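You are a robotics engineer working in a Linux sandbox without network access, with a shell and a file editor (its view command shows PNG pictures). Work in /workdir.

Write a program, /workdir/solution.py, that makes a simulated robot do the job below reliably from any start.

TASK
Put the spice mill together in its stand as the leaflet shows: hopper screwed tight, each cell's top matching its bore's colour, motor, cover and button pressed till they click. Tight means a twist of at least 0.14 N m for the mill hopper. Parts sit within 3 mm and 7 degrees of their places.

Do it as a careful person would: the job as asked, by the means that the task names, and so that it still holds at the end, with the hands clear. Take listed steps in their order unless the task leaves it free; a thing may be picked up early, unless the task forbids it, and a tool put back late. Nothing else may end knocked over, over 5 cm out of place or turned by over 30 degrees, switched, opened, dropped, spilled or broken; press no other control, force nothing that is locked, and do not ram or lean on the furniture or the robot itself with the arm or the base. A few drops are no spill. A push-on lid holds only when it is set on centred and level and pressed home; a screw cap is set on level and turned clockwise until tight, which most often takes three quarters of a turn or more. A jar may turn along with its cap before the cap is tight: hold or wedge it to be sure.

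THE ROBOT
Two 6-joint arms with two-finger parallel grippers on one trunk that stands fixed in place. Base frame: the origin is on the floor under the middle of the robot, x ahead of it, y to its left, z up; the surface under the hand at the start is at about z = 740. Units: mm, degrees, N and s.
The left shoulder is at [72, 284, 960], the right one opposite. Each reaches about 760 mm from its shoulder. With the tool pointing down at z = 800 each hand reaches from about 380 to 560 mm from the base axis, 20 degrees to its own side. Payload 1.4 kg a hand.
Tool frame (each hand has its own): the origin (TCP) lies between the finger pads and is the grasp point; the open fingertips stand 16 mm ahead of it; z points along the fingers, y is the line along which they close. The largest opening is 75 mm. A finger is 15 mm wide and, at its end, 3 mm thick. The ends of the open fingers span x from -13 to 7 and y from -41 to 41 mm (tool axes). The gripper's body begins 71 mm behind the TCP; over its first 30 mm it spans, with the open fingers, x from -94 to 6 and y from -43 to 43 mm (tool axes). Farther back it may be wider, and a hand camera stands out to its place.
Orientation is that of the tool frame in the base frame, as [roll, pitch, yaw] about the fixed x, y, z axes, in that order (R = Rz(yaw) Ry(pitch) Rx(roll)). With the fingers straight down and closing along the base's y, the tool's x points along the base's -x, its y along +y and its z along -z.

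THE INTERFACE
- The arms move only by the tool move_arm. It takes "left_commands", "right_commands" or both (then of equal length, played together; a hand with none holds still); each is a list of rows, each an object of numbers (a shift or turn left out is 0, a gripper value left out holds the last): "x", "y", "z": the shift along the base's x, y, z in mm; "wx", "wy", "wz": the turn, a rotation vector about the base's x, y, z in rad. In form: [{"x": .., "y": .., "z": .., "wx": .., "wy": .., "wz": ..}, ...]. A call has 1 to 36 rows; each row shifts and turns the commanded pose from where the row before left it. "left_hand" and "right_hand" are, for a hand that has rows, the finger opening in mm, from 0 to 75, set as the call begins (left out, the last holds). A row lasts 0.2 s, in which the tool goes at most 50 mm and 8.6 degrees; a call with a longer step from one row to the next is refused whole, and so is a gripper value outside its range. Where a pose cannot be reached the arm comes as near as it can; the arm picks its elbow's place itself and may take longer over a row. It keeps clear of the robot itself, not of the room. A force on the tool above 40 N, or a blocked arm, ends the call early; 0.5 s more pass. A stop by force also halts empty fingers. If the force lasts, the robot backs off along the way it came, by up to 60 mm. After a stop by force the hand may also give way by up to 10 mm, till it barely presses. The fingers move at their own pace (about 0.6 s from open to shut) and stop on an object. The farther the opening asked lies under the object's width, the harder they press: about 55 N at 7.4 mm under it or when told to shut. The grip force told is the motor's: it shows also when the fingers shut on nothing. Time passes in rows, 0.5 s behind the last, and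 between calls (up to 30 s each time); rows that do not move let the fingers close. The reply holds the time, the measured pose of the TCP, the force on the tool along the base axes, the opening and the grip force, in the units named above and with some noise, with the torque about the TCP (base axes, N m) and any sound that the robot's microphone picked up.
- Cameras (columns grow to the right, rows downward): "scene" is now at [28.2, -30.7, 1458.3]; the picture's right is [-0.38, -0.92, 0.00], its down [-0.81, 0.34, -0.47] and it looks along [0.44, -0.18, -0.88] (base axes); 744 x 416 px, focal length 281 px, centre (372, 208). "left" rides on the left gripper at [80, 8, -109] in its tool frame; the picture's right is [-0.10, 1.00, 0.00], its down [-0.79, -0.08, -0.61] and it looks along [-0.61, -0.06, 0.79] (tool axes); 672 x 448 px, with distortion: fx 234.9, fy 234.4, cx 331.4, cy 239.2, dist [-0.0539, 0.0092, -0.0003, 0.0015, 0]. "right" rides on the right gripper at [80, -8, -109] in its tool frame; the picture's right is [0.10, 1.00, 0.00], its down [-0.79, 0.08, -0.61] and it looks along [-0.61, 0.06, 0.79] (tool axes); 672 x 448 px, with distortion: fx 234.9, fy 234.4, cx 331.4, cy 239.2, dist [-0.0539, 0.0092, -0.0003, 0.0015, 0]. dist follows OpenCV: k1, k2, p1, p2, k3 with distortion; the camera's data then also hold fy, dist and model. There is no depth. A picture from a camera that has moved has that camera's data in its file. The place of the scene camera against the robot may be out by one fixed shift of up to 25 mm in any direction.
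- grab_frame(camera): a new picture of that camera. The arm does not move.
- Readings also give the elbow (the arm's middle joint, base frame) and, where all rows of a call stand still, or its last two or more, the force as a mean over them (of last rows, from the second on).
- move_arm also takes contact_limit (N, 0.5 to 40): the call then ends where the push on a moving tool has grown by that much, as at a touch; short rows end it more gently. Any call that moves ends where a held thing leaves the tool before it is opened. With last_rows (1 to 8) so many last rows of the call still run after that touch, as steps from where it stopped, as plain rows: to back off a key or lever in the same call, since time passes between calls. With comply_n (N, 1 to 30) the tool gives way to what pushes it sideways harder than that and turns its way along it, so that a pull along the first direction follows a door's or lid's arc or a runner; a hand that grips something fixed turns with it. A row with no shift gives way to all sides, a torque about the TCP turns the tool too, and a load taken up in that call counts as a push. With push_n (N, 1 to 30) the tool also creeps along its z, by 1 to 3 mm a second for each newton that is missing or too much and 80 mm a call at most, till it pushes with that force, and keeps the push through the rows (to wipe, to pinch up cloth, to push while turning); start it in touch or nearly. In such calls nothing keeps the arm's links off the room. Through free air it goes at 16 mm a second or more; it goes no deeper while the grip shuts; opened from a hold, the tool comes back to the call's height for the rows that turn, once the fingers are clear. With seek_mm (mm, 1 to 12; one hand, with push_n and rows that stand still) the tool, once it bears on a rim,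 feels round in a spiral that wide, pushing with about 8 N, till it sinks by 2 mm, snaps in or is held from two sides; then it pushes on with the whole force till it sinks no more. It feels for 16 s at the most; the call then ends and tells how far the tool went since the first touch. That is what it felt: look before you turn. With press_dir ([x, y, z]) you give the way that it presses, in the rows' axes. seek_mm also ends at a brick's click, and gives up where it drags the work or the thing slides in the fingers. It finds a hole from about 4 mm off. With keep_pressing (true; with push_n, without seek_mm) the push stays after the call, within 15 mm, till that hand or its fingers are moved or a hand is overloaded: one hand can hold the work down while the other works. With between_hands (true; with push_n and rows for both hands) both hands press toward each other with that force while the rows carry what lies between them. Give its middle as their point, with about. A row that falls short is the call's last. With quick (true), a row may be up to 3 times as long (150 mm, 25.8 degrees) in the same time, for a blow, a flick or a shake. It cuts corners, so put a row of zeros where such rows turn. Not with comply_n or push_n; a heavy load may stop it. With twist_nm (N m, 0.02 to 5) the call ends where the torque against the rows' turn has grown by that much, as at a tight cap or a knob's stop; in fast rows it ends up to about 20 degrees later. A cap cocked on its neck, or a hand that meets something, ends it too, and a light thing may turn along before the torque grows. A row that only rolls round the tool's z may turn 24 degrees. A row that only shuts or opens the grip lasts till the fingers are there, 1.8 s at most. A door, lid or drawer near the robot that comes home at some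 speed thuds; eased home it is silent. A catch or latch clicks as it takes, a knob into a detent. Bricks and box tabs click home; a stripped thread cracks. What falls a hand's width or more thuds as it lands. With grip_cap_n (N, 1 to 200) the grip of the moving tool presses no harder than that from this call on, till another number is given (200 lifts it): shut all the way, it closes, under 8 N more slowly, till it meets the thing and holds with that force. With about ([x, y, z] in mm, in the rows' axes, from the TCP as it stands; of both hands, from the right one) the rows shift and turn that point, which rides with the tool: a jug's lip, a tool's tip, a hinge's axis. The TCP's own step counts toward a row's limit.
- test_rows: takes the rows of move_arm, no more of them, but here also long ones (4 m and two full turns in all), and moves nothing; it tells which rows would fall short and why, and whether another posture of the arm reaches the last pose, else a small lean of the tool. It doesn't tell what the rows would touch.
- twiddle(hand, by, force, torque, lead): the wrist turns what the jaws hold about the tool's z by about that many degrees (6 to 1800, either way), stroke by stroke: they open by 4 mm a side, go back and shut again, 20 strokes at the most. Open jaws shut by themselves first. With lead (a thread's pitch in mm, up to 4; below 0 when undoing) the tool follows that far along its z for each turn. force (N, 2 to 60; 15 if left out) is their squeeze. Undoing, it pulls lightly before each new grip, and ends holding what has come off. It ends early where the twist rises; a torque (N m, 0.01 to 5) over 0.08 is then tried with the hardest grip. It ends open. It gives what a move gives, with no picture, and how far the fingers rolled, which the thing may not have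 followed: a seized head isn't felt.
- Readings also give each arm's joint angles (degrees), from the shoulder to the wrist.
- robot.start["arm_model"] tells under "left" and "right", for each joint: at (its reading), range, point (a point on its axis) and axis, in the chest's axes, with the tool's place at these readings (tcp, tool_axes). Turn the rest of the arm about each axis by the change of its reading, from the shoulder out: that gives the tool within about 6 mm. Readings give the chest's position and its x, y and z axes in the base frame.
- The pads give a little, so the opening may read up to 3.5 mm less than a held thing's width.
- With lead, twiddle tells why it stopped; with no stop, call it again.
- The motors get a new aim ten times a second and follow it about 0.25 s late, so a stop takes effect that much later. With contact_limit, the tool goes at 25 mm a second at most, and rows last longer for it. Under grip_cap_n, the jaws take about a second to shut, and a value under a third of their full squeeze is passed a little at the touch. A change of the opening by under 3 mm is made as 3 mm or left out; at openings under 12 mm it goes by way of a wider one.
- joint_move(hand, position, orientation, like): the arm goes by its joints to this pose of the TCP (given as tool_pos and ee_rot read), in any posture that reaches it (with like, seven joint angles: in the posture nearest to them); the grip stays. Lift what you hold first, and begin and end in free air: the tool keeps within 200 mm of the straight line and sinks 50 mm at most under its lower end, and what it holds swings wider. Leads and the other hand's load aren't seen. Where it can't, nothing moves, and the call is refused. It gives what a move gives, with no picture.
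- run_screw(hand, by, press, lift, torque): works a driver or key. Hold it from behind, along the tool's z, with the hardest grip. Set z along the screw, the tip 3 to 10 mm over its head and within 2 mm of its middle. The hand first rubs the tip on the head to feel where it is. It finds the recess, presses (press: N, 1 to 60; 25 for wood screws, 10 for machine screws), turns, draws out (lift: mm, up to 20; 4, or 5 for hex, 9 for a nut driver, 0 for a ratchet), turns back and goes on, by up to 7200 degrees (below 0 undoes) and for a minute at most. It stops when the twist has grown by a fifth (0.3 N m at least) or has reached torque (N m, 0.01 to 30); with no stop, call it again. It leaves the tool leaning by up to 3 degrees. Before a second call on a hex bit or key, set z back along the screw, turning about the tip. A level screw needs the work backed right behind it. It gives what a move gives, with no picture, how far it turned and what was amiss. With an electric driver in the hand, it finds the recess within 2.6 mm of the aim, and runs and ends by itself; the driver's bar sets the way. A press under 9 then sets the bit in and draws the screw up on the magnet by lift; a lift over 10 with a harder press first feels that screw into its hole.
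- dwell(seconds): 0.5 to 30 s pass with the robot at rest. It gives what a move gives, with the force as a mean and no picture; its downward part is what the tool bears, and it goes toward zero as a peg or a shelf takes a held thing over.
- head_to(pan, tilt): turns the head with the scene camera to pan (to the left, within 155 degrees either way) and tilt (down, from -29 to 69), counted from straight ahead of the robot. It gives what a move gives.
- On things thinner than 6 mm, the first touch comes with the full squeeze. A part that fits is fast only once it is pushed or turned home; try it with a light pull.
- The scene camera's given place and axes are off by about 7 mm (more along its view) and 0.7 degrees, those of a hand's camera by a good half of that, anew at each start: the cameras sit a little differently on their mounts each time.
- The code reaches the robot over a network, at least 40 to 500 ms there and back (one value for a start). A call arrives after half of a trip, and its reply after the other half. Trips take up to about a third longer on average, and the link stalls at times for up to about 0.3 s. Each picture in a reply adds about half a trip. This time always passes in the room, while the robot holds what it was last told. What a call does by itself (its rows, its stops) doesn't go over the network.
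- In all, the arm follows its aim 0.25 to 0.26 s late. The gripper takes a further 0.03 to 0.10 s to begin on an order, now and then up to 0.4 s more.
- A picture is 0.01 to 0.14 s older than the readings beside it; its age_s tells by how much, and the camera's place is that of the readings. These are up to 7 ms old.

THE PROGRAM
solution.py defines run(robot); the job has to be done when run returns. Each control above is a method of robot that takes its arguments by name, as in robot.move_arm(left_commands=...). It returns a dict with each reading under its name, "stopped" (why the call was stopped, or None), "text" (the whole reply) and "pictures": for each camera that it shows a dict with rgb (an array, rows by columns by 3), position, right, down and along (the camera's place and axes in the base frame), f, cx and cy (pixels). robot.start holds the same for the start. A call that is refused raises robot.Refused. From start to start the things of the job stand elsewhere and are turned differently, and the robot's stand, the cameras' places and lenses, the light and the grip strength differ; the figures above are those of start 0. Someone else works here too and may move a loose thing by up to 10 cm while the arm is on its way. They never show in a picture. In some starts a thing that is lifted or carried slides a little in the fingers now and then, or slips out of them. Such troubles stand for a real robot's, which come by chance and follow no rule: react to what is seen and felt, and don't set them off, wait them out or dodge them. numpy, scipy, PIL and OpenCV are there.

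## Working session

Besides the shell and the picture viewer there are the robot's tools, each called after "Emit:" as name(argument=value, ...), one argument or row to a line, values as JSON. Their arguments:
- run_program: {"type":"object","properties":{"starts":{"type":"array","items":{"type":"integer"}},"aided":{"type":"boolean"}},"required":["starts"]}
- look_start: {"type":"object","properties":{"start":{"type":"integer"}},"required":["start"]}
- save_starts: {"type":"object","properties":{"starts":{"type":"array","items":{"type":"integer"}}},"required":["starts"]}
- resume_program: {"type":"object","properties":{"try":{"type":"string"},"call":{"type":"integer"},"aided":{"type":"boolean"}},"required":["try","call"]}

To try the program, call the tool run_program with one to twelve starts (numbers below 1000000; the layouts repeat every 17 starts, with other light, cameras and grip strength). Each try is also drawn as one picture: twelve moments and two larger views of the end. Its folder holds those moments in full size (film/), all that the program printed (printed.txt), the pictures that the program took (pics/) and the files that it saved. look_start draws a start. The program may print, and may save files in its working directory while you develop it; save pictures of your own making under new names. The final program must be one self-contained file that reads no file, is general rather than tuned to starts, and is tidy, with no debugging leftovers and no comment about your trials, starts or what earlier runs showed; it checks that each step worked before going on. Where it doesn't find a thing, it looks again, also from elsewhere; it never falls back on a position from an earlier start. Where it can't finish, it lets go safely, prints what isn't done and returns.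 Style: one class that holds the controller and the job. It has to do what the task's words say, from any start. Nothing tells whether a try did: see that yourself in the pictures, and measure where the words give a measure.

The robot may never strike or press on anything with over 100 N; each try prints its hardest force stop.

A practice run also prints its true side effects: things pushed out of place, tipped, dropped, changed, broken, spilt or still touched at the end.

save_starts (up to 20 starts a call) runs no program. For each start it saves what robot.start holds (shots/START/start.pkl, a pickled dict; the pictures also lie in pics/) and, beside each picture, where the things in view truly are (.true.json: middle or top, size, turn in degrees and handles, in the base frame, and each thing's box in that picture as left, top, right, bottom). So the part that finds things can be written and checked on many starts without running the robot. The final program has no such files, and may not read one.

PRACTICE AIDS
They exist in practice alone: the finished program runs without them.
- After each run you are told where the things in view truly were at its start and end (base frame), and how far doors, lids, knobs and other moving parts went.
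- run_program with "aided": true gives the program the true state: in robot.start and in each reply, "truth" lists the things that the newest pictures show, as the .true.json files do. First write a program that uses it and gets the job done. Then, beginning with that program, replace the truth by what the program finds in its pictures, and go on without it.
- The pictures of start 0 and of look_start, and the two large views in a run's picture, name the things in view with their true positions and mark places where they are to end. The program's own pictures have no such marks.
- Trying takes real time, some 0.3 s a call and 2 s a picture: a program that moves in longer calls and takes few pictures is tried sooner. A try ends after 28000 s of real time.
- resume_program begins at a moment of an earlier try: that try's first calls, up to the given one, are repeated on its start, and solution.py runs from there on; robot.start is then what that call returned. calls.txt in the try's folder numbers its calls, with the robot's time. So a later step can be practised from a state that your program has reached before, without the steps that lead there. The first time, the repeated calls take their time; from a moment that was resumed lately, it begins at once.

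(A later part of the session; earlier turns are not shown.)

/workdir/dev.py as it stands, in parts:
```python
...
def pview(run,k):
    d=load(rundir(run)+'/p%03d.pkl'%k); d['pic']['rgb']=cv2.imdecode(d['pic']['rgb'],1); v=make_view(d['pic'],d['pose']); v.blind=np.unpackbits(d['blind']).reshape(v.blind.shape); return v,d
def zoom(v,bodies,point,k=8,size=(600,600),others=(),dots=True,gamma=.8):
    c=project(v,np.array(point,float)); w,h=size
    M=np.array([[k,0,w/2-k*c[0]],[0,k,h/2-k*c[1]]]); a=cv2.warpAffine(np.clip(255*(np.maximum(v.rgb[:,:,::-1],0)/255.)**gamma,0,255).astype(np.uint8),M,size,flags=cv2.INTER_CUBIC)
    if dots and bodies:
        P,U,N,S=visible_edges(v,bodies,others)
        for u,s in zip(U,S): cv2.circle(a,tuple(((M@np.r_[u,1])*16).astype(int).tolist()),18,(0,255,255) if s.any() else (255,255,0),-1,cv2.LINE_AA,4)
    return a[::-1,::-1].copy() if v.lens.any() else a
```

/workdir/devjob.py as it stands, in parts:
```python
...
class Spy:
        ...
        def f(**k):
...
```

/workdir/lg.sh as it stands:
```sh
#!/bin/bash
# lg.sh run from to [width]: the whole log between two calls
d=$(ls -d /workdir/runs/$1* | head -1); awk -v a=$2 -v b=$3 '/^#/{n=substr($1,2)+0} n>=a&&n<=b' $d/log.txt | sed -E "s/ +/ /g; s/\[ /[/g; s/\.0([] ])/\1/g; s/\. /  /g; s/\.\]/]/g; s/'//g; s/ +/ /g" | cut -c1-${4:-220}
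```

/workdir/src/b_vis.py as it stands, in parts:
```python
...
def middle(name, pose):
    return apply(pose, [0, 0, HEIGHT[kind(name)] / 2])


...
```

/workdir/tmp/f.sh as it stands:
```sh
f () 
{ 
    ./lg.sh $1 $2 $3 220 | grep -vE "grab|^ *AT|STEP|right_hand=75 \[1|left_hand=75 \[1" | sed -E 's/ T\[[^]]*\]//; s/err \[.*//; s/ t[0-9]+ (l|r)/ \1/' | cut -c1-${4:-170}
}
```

```bash
cd /workdir && source tmp/f.sh; f 047_start47 544 684 170 | grep -vE "^#[0-9]+ (left|right)=[1-4] \[" | grep -v "locate .* \[cover\]" | cut -c1-165 | head -70
```

```text
#544 right=4 right_hand=75 [321.9 -37.8 956.3] [178.5 3.8 -129.7] F[-0.72 -0.52 -0.45] g74.7/0.0
 plan button left pitch 20 yaw -20 0.6s
#547 left=22 left_hand=75 [335.8 115.9 826.7] [179.8 19.7 157.6] F[0.33 -0.2 0.19] g75.1/0.2
 locate left [button] m 0.10 NOMATCH moved [0 0 0] axis [-0 0 57.3] truth [343 47 747] t0 y-1 est-truth [8.1 63.5 -0 ] 
 DETECT 4s hand lost [] button [342 44] [-1.4 -3 0 ]
 locate left [button] m 0.90 moved [1.1 -1.4 -0.1] axis [0 -0 57.3] truth [343 47 747] t0 y-1 est-truth [-0.2 -4.4 -0.1] 
#549 left=22 left_hand=75 [401.6 124.4 811.5] [179.6 20.2 58.4] F[-1.09 0.17 0.11] g75.1/0.1
 locate left [button] m 0.90 moved [-1.3 -0.4 -0.1] axis [0 -0 57.3] truth [343 47 747] t0 y-1 est-truth [-1.6 -4.7 -0.1] 
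PRINT Trouble: no way to grasp the button.
#553 left=26 left_hand=75 [329.1 141.2 811.8] [179.4 19.9 98.5] F[-0.38 -0.24 0.5] g75.1/0.0
 locate left [button] m 0.90 moved [1.3 -0.4 -0 ] axis [0 -0 57.3] truth [343 47 747] t0 y-1 est-truth [-0.3 -5.1 -0.2] 
PRINT Trouble: no way to grasp the button.
 plan button left pitch 45 yaw -70 0.1s
#557 left=24 left_hand=75 [331.3 71.5 820.5] [179 44.9 108.2] F[0.1 -0.26 0.64] g75.1/0.1
 locate left [button] m 0.89 moved [0.3 -0.2 0 ] axis [0 0 57.3] truth [343 47 747] t0 y-1 est-truth [0.1 -5.3 -0.1] 
 plan button left pitch 50 yaw -110 0.1s
#559 left=11 [357.3 73.7 817.7] [177 49.8 66.2] F[-0.9 -0.1 0.1] g75.1/0.1
#560 left=6 left_hand=50 [352 61.8 790.8] [177.7 50.2 66.2] F[-0.24 -0.04 0.45] g50.0/0.1
 locate left [button] m 0.72 moved [-1.2 0.5 0.1] axis [0 0 57.3] truth [343 47 747] t0 y-1 est-truth [-1.1 -4.8 -0 ] 
#563 left=9 contact_limit=12 [344.3 46.3 756.7] [177.6 50.6 66.9] F[0.3 3.6 6] g50.0/0.0
#564 left=1 left_hand=0 [345.6 45.2 756.9] [177.4 50.7 66.7] F[0.03 2.15 5.24] g22.9/51.3
#566 left=7 [350.1 64.2 808.5] [178.6 50.3 67.8] F[0.02 0.01 -0.43] g22.9/51.2
 load button m 0.66 (0.66 0.66) change [-1.2 -0 -0.4 0 0.1 -0.1] axis [0.5 -0.7 57.3] truth [347 63 798] t1 y-1 est-truth [0.9 -3 1.8]
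#568 left=23 [323.4 -40.7 953.7] [177 51.2 76] F[-0.69 0.41 -0.45] g22.9/51.2
 load button m 0.57 (0.57 0.60) change [-1.5 0 -1.1 0 -0.3 -0.1] axis [-0.4 0.7 57.3] truth [323 -41 941] t0 y9 est-truth [-0.4 -4.1 1.8]
#570 left=6 [321.7 -38.2 933.5] [178.1 50.9 77] F[0.5 -0.5 0.2] g22.9/51.6
#575 right=31 right_hand=75 [203.3 -62.6 937.4] [-179.1 39.1 -164.4] F[0.35 0.39 0.26] g74.7/0.1
 COMPARE button miss [-0.1 -0.6 10.6] tilt [-0.1 -0.1 0 ] load change [-0.5 0.3 3.8] m [79 0 77 55] rel
#579 right=8 right_hand=75 [236 -70.5 917.3] [-177.1 50.2 -153.5] F[-0.07 -0.12 0.56] g74.7/0.0
 COMPARE button miss [-0.5 -0.3 11.6] tilt [0.1 0 0 ] load change [0.4 -0.5 6.2] m [75 0 71 69] rel
 COMPARE button miss [0.1 -0.6 6.7] tilt [-0.3 -0.2 -0 ] load change [0.5 0.8 1.5] m [86 0 62 68] rel
#591 left=13 contact_limit=4 [322.8 -39.9 921.7] [177.4 52.1 76] F[-1.1 1.1 1.6] g22.9/51.2 heard: snap stopped in row 4 (left hand): CONTACT
 SINK needed 12.7 gone 0.1
 COMPARE button miss [-0.6 -1.2 7.5] tilt [-0.6 -0.2 -0 ] load change [-0.1 -1.2 2.3] m [85 0 64 61] rel
 COMPARE button miss [0.4 -2.6 11.4] tilt [-0.7 -0.1 -0 ] load change [0.7 -0.1 5.4] m [85 0 64 74] rel
 COMPARE button miss [2.2 -3.3 4.9] tilt [-0.6 -0.3 0 ] load change [2.2 6.9 -0.1] m [88 0 40 89] rel
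 COMPARE button miss [2.4 1.3 4.7] tilt [-0.2 -0.6 -0 ] load change [0.6 -3.9 0.6] m [87 0 44 82] rel
 COMPARE button miss [1.8 -0.2 6.1] tilt [0 -0.3 -0 ] load change [0.5 -1.1 2 ] m [86 0 43 89] rel
 COMPARE button miss [2.5 -1.8 4.7] tilt [-0.4 -0.2 0 ] load change [1.4 -0.8 -0.3] m [87 0 42 88] rel
 COMPARE button miss [2 -1.5 5.1] tilt [-0.2 -0.1 0 ] load change [0.3 0.6 0.7] m [86 0 39 85] rel
 COMPARE button miss [1.8 -1.4 4.7] tilt [-0.2 0.1 0 ] load change [0.5 -0.1 -0.1] m [87 0 40 91] rel
 COMPARE button miss [2 -5.5 7.7] tilt [-1.6 0.2 0 ] load change [0.4 -3 0.1] m [82 0 62 76] rel
#670 left=6 [314.2 -27.1 911.7] [177.1 46.7 74.6] F[0.9 -3.6 21.6] g22.9/50.7 heard: pop
#676 left=20 [286.5 195.7 778.2] [179.9 -40.5 -179.7] F[-0.7 0.1 1.4] g22.6/51.4
#678 left=13 contact_limit=4 [289.6 189 757.8] [179.7 -38.6 178.7] F[0.2 0.2 1] g22.6/51.4 stopped in row 3 (left hand): CONTACT
#679 left=13 contact_limit=4 [289.6 189 757.8] [179.7 -38.6 178.7] F[0.2 -0.2 0.9] g22.6/50.9 stopped in row 3 (left hand): CONTACT
#680 left=13 contact_limit=4 [289.5 189 758.1] [179.7 -38.7 178.8] F[1.1 -0.6 -0.5] g22.6/51.6 stopped in row 3 (left hand): CONTACT
#681 left=1 left_hand=42 [288.4 189.4 758.6] [179.4 -38.6 178.9] F[1.56 0.18 1.1] g41.4/0.1
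#683 left=7 left_hand=75 [312 187.8 821.1] [179.6 -38.5 179.3] F[0.24 0 -0.61] g74.7/0.1
PRINT Trouble: the button does not go into its seat.
```

```bash
cd /workdir && ./lg.sh 047_start47 568 596 230 | sed -E 's/ T\[[^]]*\]//; s/err \[[^]]*\]$//; s/axis \[[^]]*\]//' | cut -c1-190; cat tmp/b4.py | head -20
```

```text
#568 t1448 left=23 [323.4 -40.7 953.7] [177 51.2 76] F[-0.69 0.41 -0.45] g22.9/51.2
#569 grab left pic 160
 locate left [cover] m 0.76 moved [1 0.1 0.1]  truth [321 -41 869] t0 y-94 est-truth [1.2 -3 -0.8] 
 load button m 0.57 (0.57 0.60) change [-1.5 0 -1.1 0 -0.3 -0.1]  truth [323 -41 941] t0 y9 est-truth [-0.4 -4.1 1.8]
#570 t1451 left=6 [321.7 -38.2 933.5] [178.1 50.9 77] F[0.5 -0.5 0.2] g22.9/51.6
#571 t1452 left=1 [322.3 -38.3 931.8] [178.2 51 76.8] F[-0.9 0.8 -0.7] g22.9/50.9
#572 t1452 left=1 [322.7 -39.7 932.3] [177.6 51.1 76.4] F[-1.4 -0.4 -0.4] g22.9/50.9
#573 t1453 left=1 [322.7 -39.7 932.4] [177.6 51.1 76.4] F[0.6 -0.1 -0.3] g22.9/51.2
#574 t1454 left=1 [323.2 -39.4 932.8] [177.5 51.1 76.4] F[-0.7 0.5 0.1] g22.9/51.4
#575 t1475 right=31 right_hand=75 [203.3 -62.6 937.4] [-179.1 39.1 -164.4] F[0.35 0.39 0.26] g74.7/0.1
#576 grab right pic 161
 locate right [cover] m 0.80 moved [-0.5 0.1 -0.1]  truth [321 -41 869] t0 y-94 est-truth [0.7 -2.8 -0.9] 
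#577 grab left pic 162
 locate left [cover] m 0.77 moved [0.4 0.5 0.1]  truth [321 -41 869] t0 y-94 est-truth [1.1 -2.3 -0.7] 
 COMPARE button miss [-0.1 -0.6 10.6] tilt [-0.1 -0.1 0 ] load change [-0.5 0.3 3.8] m [79 0 77 55] relerr [-1.1 -1.2 6.6] true tilt 0
#578 t1477 left=3 [323.4 -38.9 929.3] [177.5 51.1 76.4] F[0.4 -0.5 -0.1] g22.9/51.1
#579 t1480 right=8 right_hand=75 [236 -70.5 917.3] [-177.1 50.2 -153.5] F[-0.07 -0.12 0.56] g74.7/0.0
#580 grab right pic 163
 locate right [cover] m 0.75 moved [0.8 -0.6 -0.1]  truth [321 -41 869] t0 y-94 est-truth [1.9 -2.9 -0.8] 
#581 grab left pic 164
 locate left [cover] m 0.72 moved [-0.5 0.8 -0 ]  truth [321 -41 869] t0 y-94 est-truth [1.4 -2.1 -0.9] 
 COMPARE button miss [-0.5 -0.3 11.6] tilt [0.1 0 0 ] load change [0.4 -0.5 6.2] m [75 0 71 69] relerr [-0.7 -2 12.6] true tilt 0
#582 t1482 left=3 [323.3 -39.5 922.8] [177.5 51.4 76.3] F[-2.4 -0.2 1.1] g22.9/50.8
#583 t1482 left=1 [323.4 -39.7 922.4] [177.5 52.1 76] F[-0.8 0.9 3.9] g22.9/51.0
#584 t1483 left=1 [322.3 -40.5 922.2] [177.2 52.1 75.9] F[0.2 0.6 4.8] g22.9/50.6
#585 t1484 left=1 [323.5 -39.6 921.9] [177.5 51.6 76.3] F[-1.8 0.4 2.7] g22.9/51.1
#586 t1485 left=1 [323.1 -39.6 921.7] [177.5 51.4 76.3] F[-0.7 0 5.2] g22.9/50.9
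#587 t1486 left=1 [323.8 -39 921.8] [177.4 51.5 76.2] F[-0.9 -0.2 4.7] g22.9/50.7
#588 t1489 right=11 right_hand=75 [174.4 -67.4 969.4] [-180 30.4 -164.5] F[0.17 -0.4 -0.51] g74.7/0.1
#589 grab right pic 165
 locate right [cover] m 0.87 moved [-0.7 -0.6 0 ]  truth [321 -41 869] t0 y-94 est-truth [0.7 -2.7 -0.8] 
#590 grab left pic 166
 locate left [cover] m 0.62 moved [1.6 1.5 -0.3]  truth [321 -41 869] t0 y-94 est-truth [2.3 -1.2 -1.1] 
 COMPARE button miss [0.1 -0.6 6.7] tilt [-0.3 -0.2 -0 ] load change [0.5 0.8 1.5] m [86 0 62 68] relerr [-0.2 -0.5 13.7] true tilt 1
#591 t1491 left=13 contact_limit=4 [322.8 -39.9 921.7] [177.4 52.1 76] F[-1.1 1.1 1.6] g22.9/51.2 heard: snap stopped in row 4 (left hand): CONTACT
 SINK needed 12.7 gone 0.1
#592 t1492 left=1 [322.7 -40 921.6] [177.6 51.8 75.9] F[-1.5 0 -0.2] g22.9/50.6
#593 t1493 left=1 [324 -39.3 921.1] [177.9 51.8 76.1] F[-2.8 0.8 1.9] g22.9/51.1
#594 t1494 left=1 [323.5 -39.7 920.9] [177.8 51.6 76.1] F[-1 1.1 4.9] g22.9/51.1
#595 t1494 left=1 [323.5 -40 920.7] [177.9 51.5 76.1] F[-2.3 0.3 5.1] g22.9/50.7
#596 t1495 left=1 [323.9 -39.3 920.1] [177.8 51.6 76.2] F[-0.7 1.7 10.1] g22.9/51.0
exec(open('/workdir/dev.py').read())
tiles=[]
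r=sys.argv[1]; part=sys.argv[2]
for k in map(int,sys.argv[3:]):
    v,d=pview(r,k); FF=[f for f in d['fits'] if f['group'][0][0]==part]; F=max(FF,key=lambda f:f['match'])
    print(k,[(round(f['match'],2),int(heading(f['pose'][:3,2])),round(f['pose'][2,2],1)) for f in FF])
    a=zoom(v,[(part,F['pose'])],middle(part,F['pose']),k=3.5,size=(450,450),gamma=.7); cv2.putText(a,str(k),(3,15),0,.5,(0,255,255),1); tiles.append(a)
while len(tiles)%4: tiles.append(tiles[0]*0)
cv2.imwrite('tmp/b2.png',np.vstack([np.hstack(tiles[i:i+4]) for i in range(0,len(tiles),4)]))
```

```bash
cd /workdir && cat > tmp/g3.py <<'E'
from dev import *
tiles=[]
for k in (159,160,161,162,163,164,165,166):
    v,d=pview('047_start47',k); FF=[f for f in d['fits'] if f['group'][0][0]=='button']; F=FF[0]
    a=zoom(v,[('button',F['pose'])],middle('button',F['pose']),k=4,size=(450,450),gamma=.55,others=F['others']); cv2.putText(a,f"{k} m{F['match']:.2f}",(3,15),0,.5,(0,255,255),1); tiles.append(a)
cv2.imwrite('tmp/b2.png',np.vstack([np.hstack(tiles[i:i+4]) for i in range(0,len(tiles),4)]))
E
python tmp/g3.py
```

```text
(no output)
```

View /workdir/tmp/b2.png

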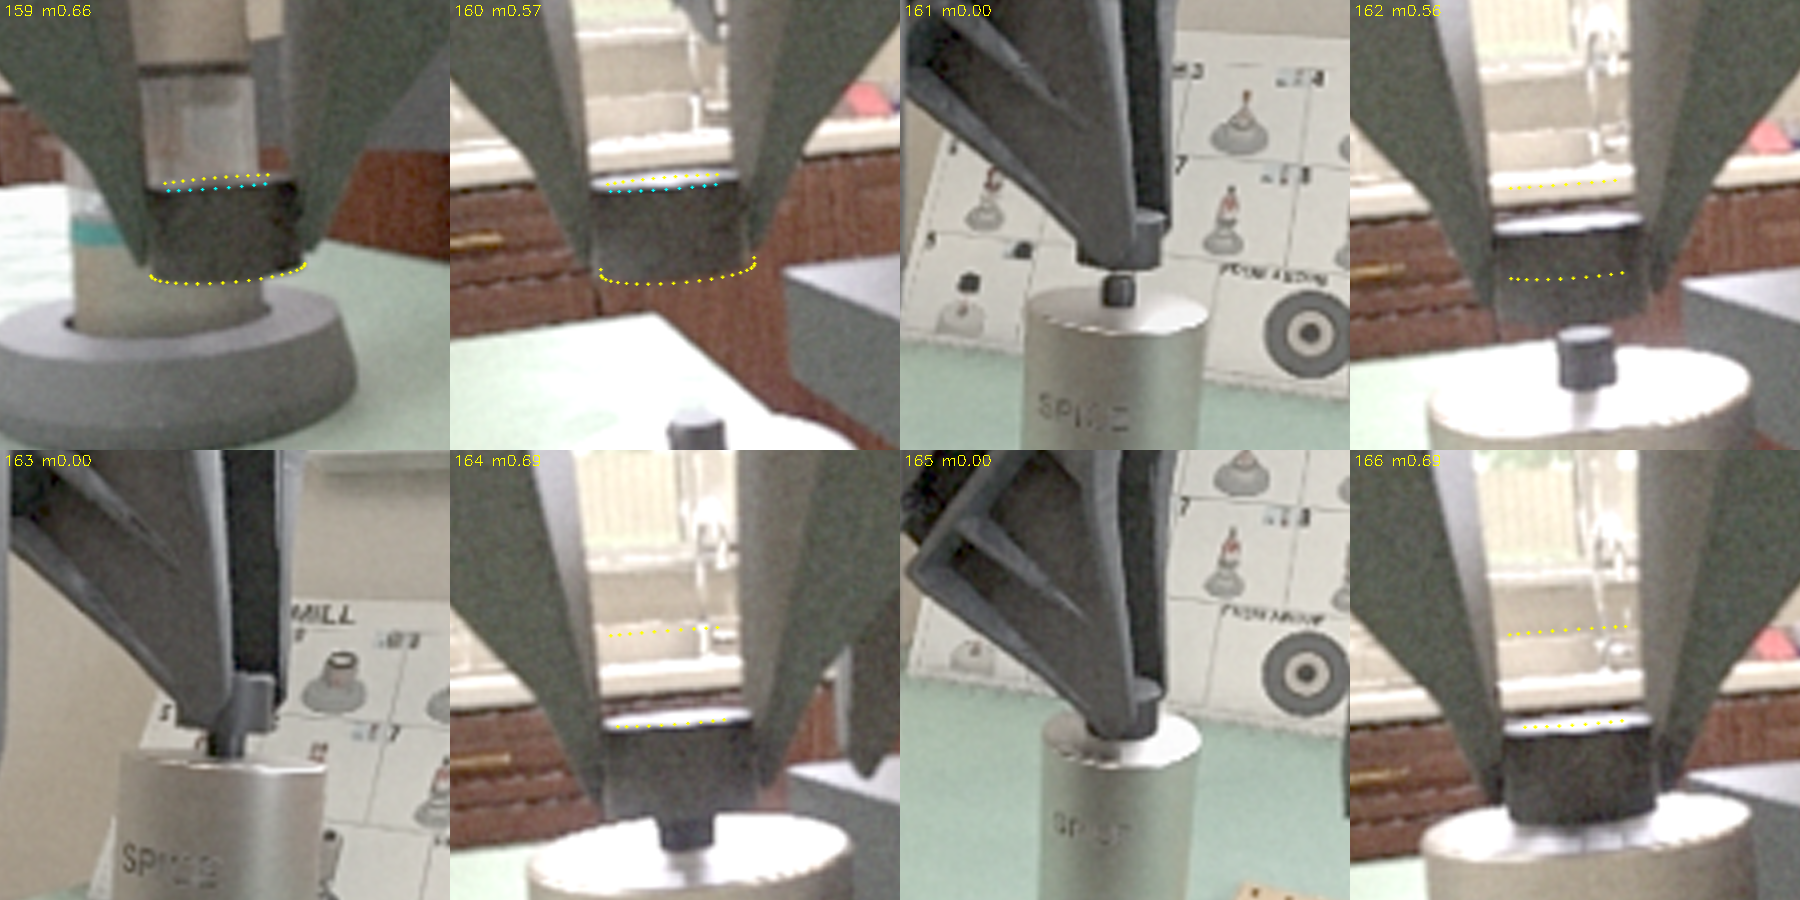

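```bash
cd /workdir && source tmp/f.sh; f 047_start115 140 160 150 | cut -c1-140; echo; f 047_start42 206 236 170 | grep -vE "^#[0-9]+ (left|right)=[35] \["; echo; f 047_start47 400 432 170 | grep -E "plan|contact_l|PRINT|locate"
```

```text
#140 right=1 right_hand=72 [318 -59.2 813.8] [177.9 -1.1 134.8] F[0.16 0.1 0.36] g72.5/0.0
#141 right=36 [321.5 -57.6 812.5] [-179.5 2.2 -71.6] F[-0.2 -0.7 -0.2] g72.5/0.1
#142 right=7 [322.6 -55.8 812.1] [-178.9 1.7 -46] F[0.6 0.3 0] g72.5/0.0
#143 right=2 [322.1 -55.4 814.7] [-178.4 1.6 -45.2] F[0.5 1.2 -0.1] g72.5/0.0
#144 right=1 right_hand=0 [323.1 -54.7 815.3] [-177.8 1.3 -44.9] F[0.31 0.68 0.32] g49.3/50.8
#145 right=24 push_n=12 twist_nm=0.22 [317 -60 813.4] [178.2 -1.5 134.9] F[0.8 -1.3 9.3] g49.3/50.9
#146 right=4 push_n=1 [317.4 -59.8 814.7] [178.1 -1.5 134.9] F[0.36 -0.58 3.64] g49.3/51.0
#147 right=1 right_hand=72 [317.9 -60.5 814.1] [178.1 -1.3 134.6] F[0.83 0.55 -0.26] g72.2/0.0
#148 right=36 [319.4 -61.5 813.6] [179.3 -1.7 100.1] F[-0.6 -0.5 -1.1] g72.2/0.1
#149 right=7 [319.6 -61.9 813.7] [179.3 -1.7 100] F[1 0.4 -0.5] g72.2/0.1
#150 right=36 [335.7 -88.5 813.4] [-179.2 -4.3 93.5] F[1.2 0.6 -0.3] g72.2/0.1
#151 right=16 [342.8 -97.9 814.7] [-178.6 -5.6 90.8] F[0.2 0.2 -0.2] g72.2/0.0
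#152 right=1 right_hand=0 [341.4 -98.2 813.7] [-178.6 -5.5 90.9] F[0.3 -0.12 -0.29] g0.0/39.3
#153 right=1 right_hand=75 [341.7 -97.1 814.6] [-178.6 -5.6 91] F[0.03 -0.11 -0.16] g75.0/0.0
#154 right=4 [341.4 -97.2 868.3] [-178.5 -5.5 91.1] F[0.5 0.1 -0.6] g75.0/0.1
PRINT Trouble: the fingers did not close on the hopper.
#155 right=34 right_hand=75 [328.9 -129.6 826.3] [-178 41 -88] F[0.29 0.09 0.33] g75.0/0.0
 locate right [stand, foot, cone] m 0.67 moved [0.6 0.3 -0.1] axis [-0.1 -0 57.3] truth [324 -66 751] t0 y-113 est-truth [0.5 -4.4 0 ] 
 PROUD hopper 2.6 m 0.65 tilt 2.2 truth [324 -66 806] t0 y108 est-truth [0.4 -4.4 3 ]
#158 right=23 [322.2 -60.2 871.4] [178.7 1.8 -135.5] F[-1.05 -0.12 0.34] g75.0/0.0
 locate right [stand, foot] m 0.65 moved [-0 -0.6 -0.1] axis [0.1 -0.1 57.3] truth [324 -66 751] t0 y-113 est-truth [0.5 -5 -0 ] 
#160 right=24 [324.5 -56.6 836.2] [-178.8 2 -45.1] F[0.5 0.4 0.6] g75.0/0.0

#206 right=4 right_hand=75 [338.8 -81.4 929.4] [178.2 0.9 -140.8] F[-0.31 -0.22 -0.39] g74.9/0.0
 plan cell0 right pitch 15 yaw 90 0.0s
#209 right=29 right_hand=75 [459.8 -84.1 838.3] [178.1 15.5 -89.3] F[-1.21 -0.38 0.07] g74.9/0.0
 locate right [cell0] m 0.79 moved [2.8 -2.7 -0.2] axis [57.2 -3.4 0 ] truth [464 -75 755] t90 y-93 est-truth [1.3 -3.1 -0.2] 
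 plan cell0 right pitch 0 yaw 87 0.0s
#211 right=4 [467.7 -75 831.1] [178.3 1.4 -91.7] F[-1.8 -2 -0.7] g74.9/0.1
#212 right=5 right_hand=72 [465.8 -77.5 802.6] [177.7 0.7 -92] F[-0.79 -0.36 0.66] g71.8/0.1
 locate right [cell0] m 0.82 moved [-0.3 -0.3 0 ] axis [57.2 -3.3 0.1] truth [464 -75 755] t90 y-93 est-truth [1 -3.4 -0.1] 
#215 right=9 contact_limit=12 [464.7 -78 761.6] [178.1 0.8 -91.9] F[0.6 0.4 0.5] g71.8/0.1
#216 right=1 right_hand=0 [464.4 -77.7 761.5] [178.3 0.9 -91.9] F[0.48 0.19 2.5] g62.9/53.8
#217 right=1 right_hand=72 [465.4 -77.9 760.4] [178.4 0.7 -92.2] F[-0.86 -0.77 1.05] g71.8/0.1
PRINT Trouble: the fingers did not close on the cell.
 plan cell0 right pitch 15 yaw 87 0.1s
#221 right=27 right_hand=75 [463.2 -87.4 832.6] [177.8 15.8 -92.6] F[-1.27 -0.32 -0.16] g74.9/0.1
 locate right [cell0] m 0.80 moved [0.4 0.8 -0.1] axis [57.2 -3.9 0.1] truth [464 -75 755] t90 y-93 est-truth [1.5 -2.6 -0.2] 
 plan cell0 right pitch 0 yaw 86 0.1s
#223 right=4 [466.7 -75.5 831.1] [178.4 0.9 -91.9] F[-1.1 0 0.2] g74.9/0.0
#224 right=5 right_hand=72 [464.9 -77.6 802.5] [178 0.5 -92.6] F[0.13 0.17 0.24] g71.8/0.0
 locate right [cell0] m 0.82 moved [-0.2 -0.5 0 ] axis [57.1 -4.2 0.1] truth [464 -75 755] t90 y-93 est-truth [1.3 -3.1 -0.2] 
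#227 right=9 contact_limit=12 [465.3 -77.8 762.1] [178.1 0.6 -92.9] F[0.5 -0.6 0.4] g71.8/0.1
#228 right=1 right_hand=0 [465.1 -78 761.6] [178 0.6 -93.1] F[-0.92 -0.46 1.37] g62.9/53.9
#229 right=1 right_hand=72 [465 -78 761.6] [178 0.5 -93] F[-0.05 -0.1 0.81] g71.8/0.0
PRINT Trouble: the fingers did not close on the cell.
 plan cell0 right pitch 0 yaw -4 0.0s
#233 right=26 right_hand=75 [474.6 -77.4 836.2] [179.2 -1.9 177.3] F[-0.02 0.03 0.53] g74.9/0.0
 locate right [cell0] m 0.78 moved [-0.5 -1.6 -0 ] axis [57.1 -4.2 0.1] truth [464 -75 755] t90 y-94 est-truth [0.8 -4.6 -0.2] 
 plan cell0 right pitch 0 yaw -4 0.0s
#235 right=7 right_hand=30 [465.7 -81.4 800.4] [179.4 -2.4 176.9] F[1.94 0.63 0.03] g29.9/0.0
 locate right [cell0] m 0.83 moved [0.2 0.5 0 ] axis [57.1 -4.2 0.1] truth [464 -75 755] t90 y-94 est-truth [1 -4.1 -0.1] 

 plan cell3 right pitch -20 yaw 109 0.1s
 locate right [cell3] m 0.88 moved [0.1 -1.5 0.1] axis [18.7 -54.2 -0 ] truth [461 -209 751] t101 y-161 est-truth [-1.4 -2.7 -3.9] 
 plan cell3 right pitch -30 yaw 109 0.0s
 locate right [cell3] m 0.86 moved [-0 0 -0] axis [18.9 -54.1 -0.1] truth [461 -209 751] t101 y-161 est-truth [-1.4 -2.7 -3.9] 
#406 right=9 contact_limit=12 [460.2 -186.8 765.9] [178.8 -31.3 -64.9] F[-1.4 1.7 8] g30.0/0.0
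PRINT Trouble: the fingers did not close on the cell.
 plan cell3 right pitch -30 yaw 109 0.0s
 locate right [cell3] m 0.85 moved [4.1 -10.6 -0.3] axis [18.3 -54.3 -0.1] truth [465 -218 751] t100 y-162 est-truth [-1.4 -4.3 -4.2] 
 plan cell3 right pitch -30 yaw 109 0.1s
 locate right [cell3] m 0.84 moved [-0.2 0.2 0.1] axis [18.6 -54.2 -0.1] truth [465 -218 751] t100 y-162 est-truth [-1.6 -4.1 -4.1] 
#416 right=9 contact_limit=12 [464.2 -198 763.5] [178.8 -30.8 -65.3] F[-1.1 1.8 7] g30.0/0.0
PRINT Trouble: the fingers did not close on the cell.
 plan cell3 right pitch -30 yaw 109 0.1s
 locate right [cell3] m 0.87 moved [2.2 -6.4 -0.2] axis [18.1 -54.4 -0.1] truth [467 -224 751] t100 y-162 est-truth [-1.4 -4.5 -4.3] 
 plan cell3 right pitch -30 yaw 108 0.0s
 locate right [cell3] m 0.87 moved [0.2 0.1 0.1] axis [17.9 -54.4 -0.2] truth [467 -224 751] t100 y-162 est-truth [-1.2 -4.4 -4.2] 
#426 right=9 contact_limit=12 [465.4 -202.7 762.9] [178.7 -29.7 -66.2] F[-2.2 0.8 8] g30.3/0.1
PRINT Trouble: the fingers did not close on the cell.
 plan cell3 right pitch -30 yaw 108 0.1s
 locate right [cell3] m 0.93 moved [-10.1 -11.6 -0.1] axis [20.8 -53.4 -0.1] truth [457 -237 747] t90 y23 est-truth [-1.3 -3 -0.2] 
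 plan cell3 right pitch -20 yaw 111 0.0s
```

```bash
cd /workdir && ls && wc -l src/* old/final_046.py && cat final.sh mk.sh tmp/ed.py
```

```text
base.py
cal.py
cal2.py
calf.py
cals.py
cells.py
dev.py
devjob.py
ds.py
exp.py
final.sh
kin.py
lg.sh
lib.py
lq.sh
ls.py
ls.sh
mk.sh
mont.py
old
ov.py
pics
runs
sh.py
shots
solution.py
src
start0
tmp
   154 src/a_geo.py
   346 src/b_vis.py
   276 src/c_find.py
   147 src/d_plan.py
   998 src/e_job.py
     4 src/f_run.txt
  1925 old/final_046.py
  3850 total
#!/bin/bash
cd /workdir; cat src/[a-e]_*.py src/f_run.txt > solution.py; python -c "import ast;ast.parse(open('solution.py').read())"; awk 'length>120{print FILENAME": "FNR": "length}' solution.py; wc -l solution.py
#!/bin/bash
# mk.sh ['extra python']: development build
cd /workdir; cat src/[a-e]_*.py devjob.py > solution.py; echo "$1" >> solution.py; python -m pyflakes solution.py 2>/dev/null | grep -v "imported but unused"; python -c "import ast;ast.parse(open('solution.py').read())"
def edit(path, *pairs):
    s=open(path).read()
    for a,b in zip(pairs[::2],pairs[1::2]):
        assert s.count(a)==1,(s.count(a),a)
        s=s.replace(a,b)
    open(path,'w').write(s)
def method(path,name,text):
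    "replace a method/function"
    import re
    s=open(path).read()
    m=re.search(r'^( *)def '+name+r'\(.*?(?=^\1(?:def |# -{5})|^\S|\Z)' if text.startswith(' ') else r'^()def '+name+r'\(.*?(?=^\n\n\S|\Z)',s,re.S|re.M); assert m,name
    tail='\n' if text.startswith(' ') and m.end()<len(s) else ''
    open(path,'w').write(s[:m.start()]+text.rstrip('\n')+'\n'+tail+s[m.end():])
B,C,D,E=('/workdir/src/'+n for n in ('b_vis.py','c_find.py','d_plan.py','e_job.py'))
```

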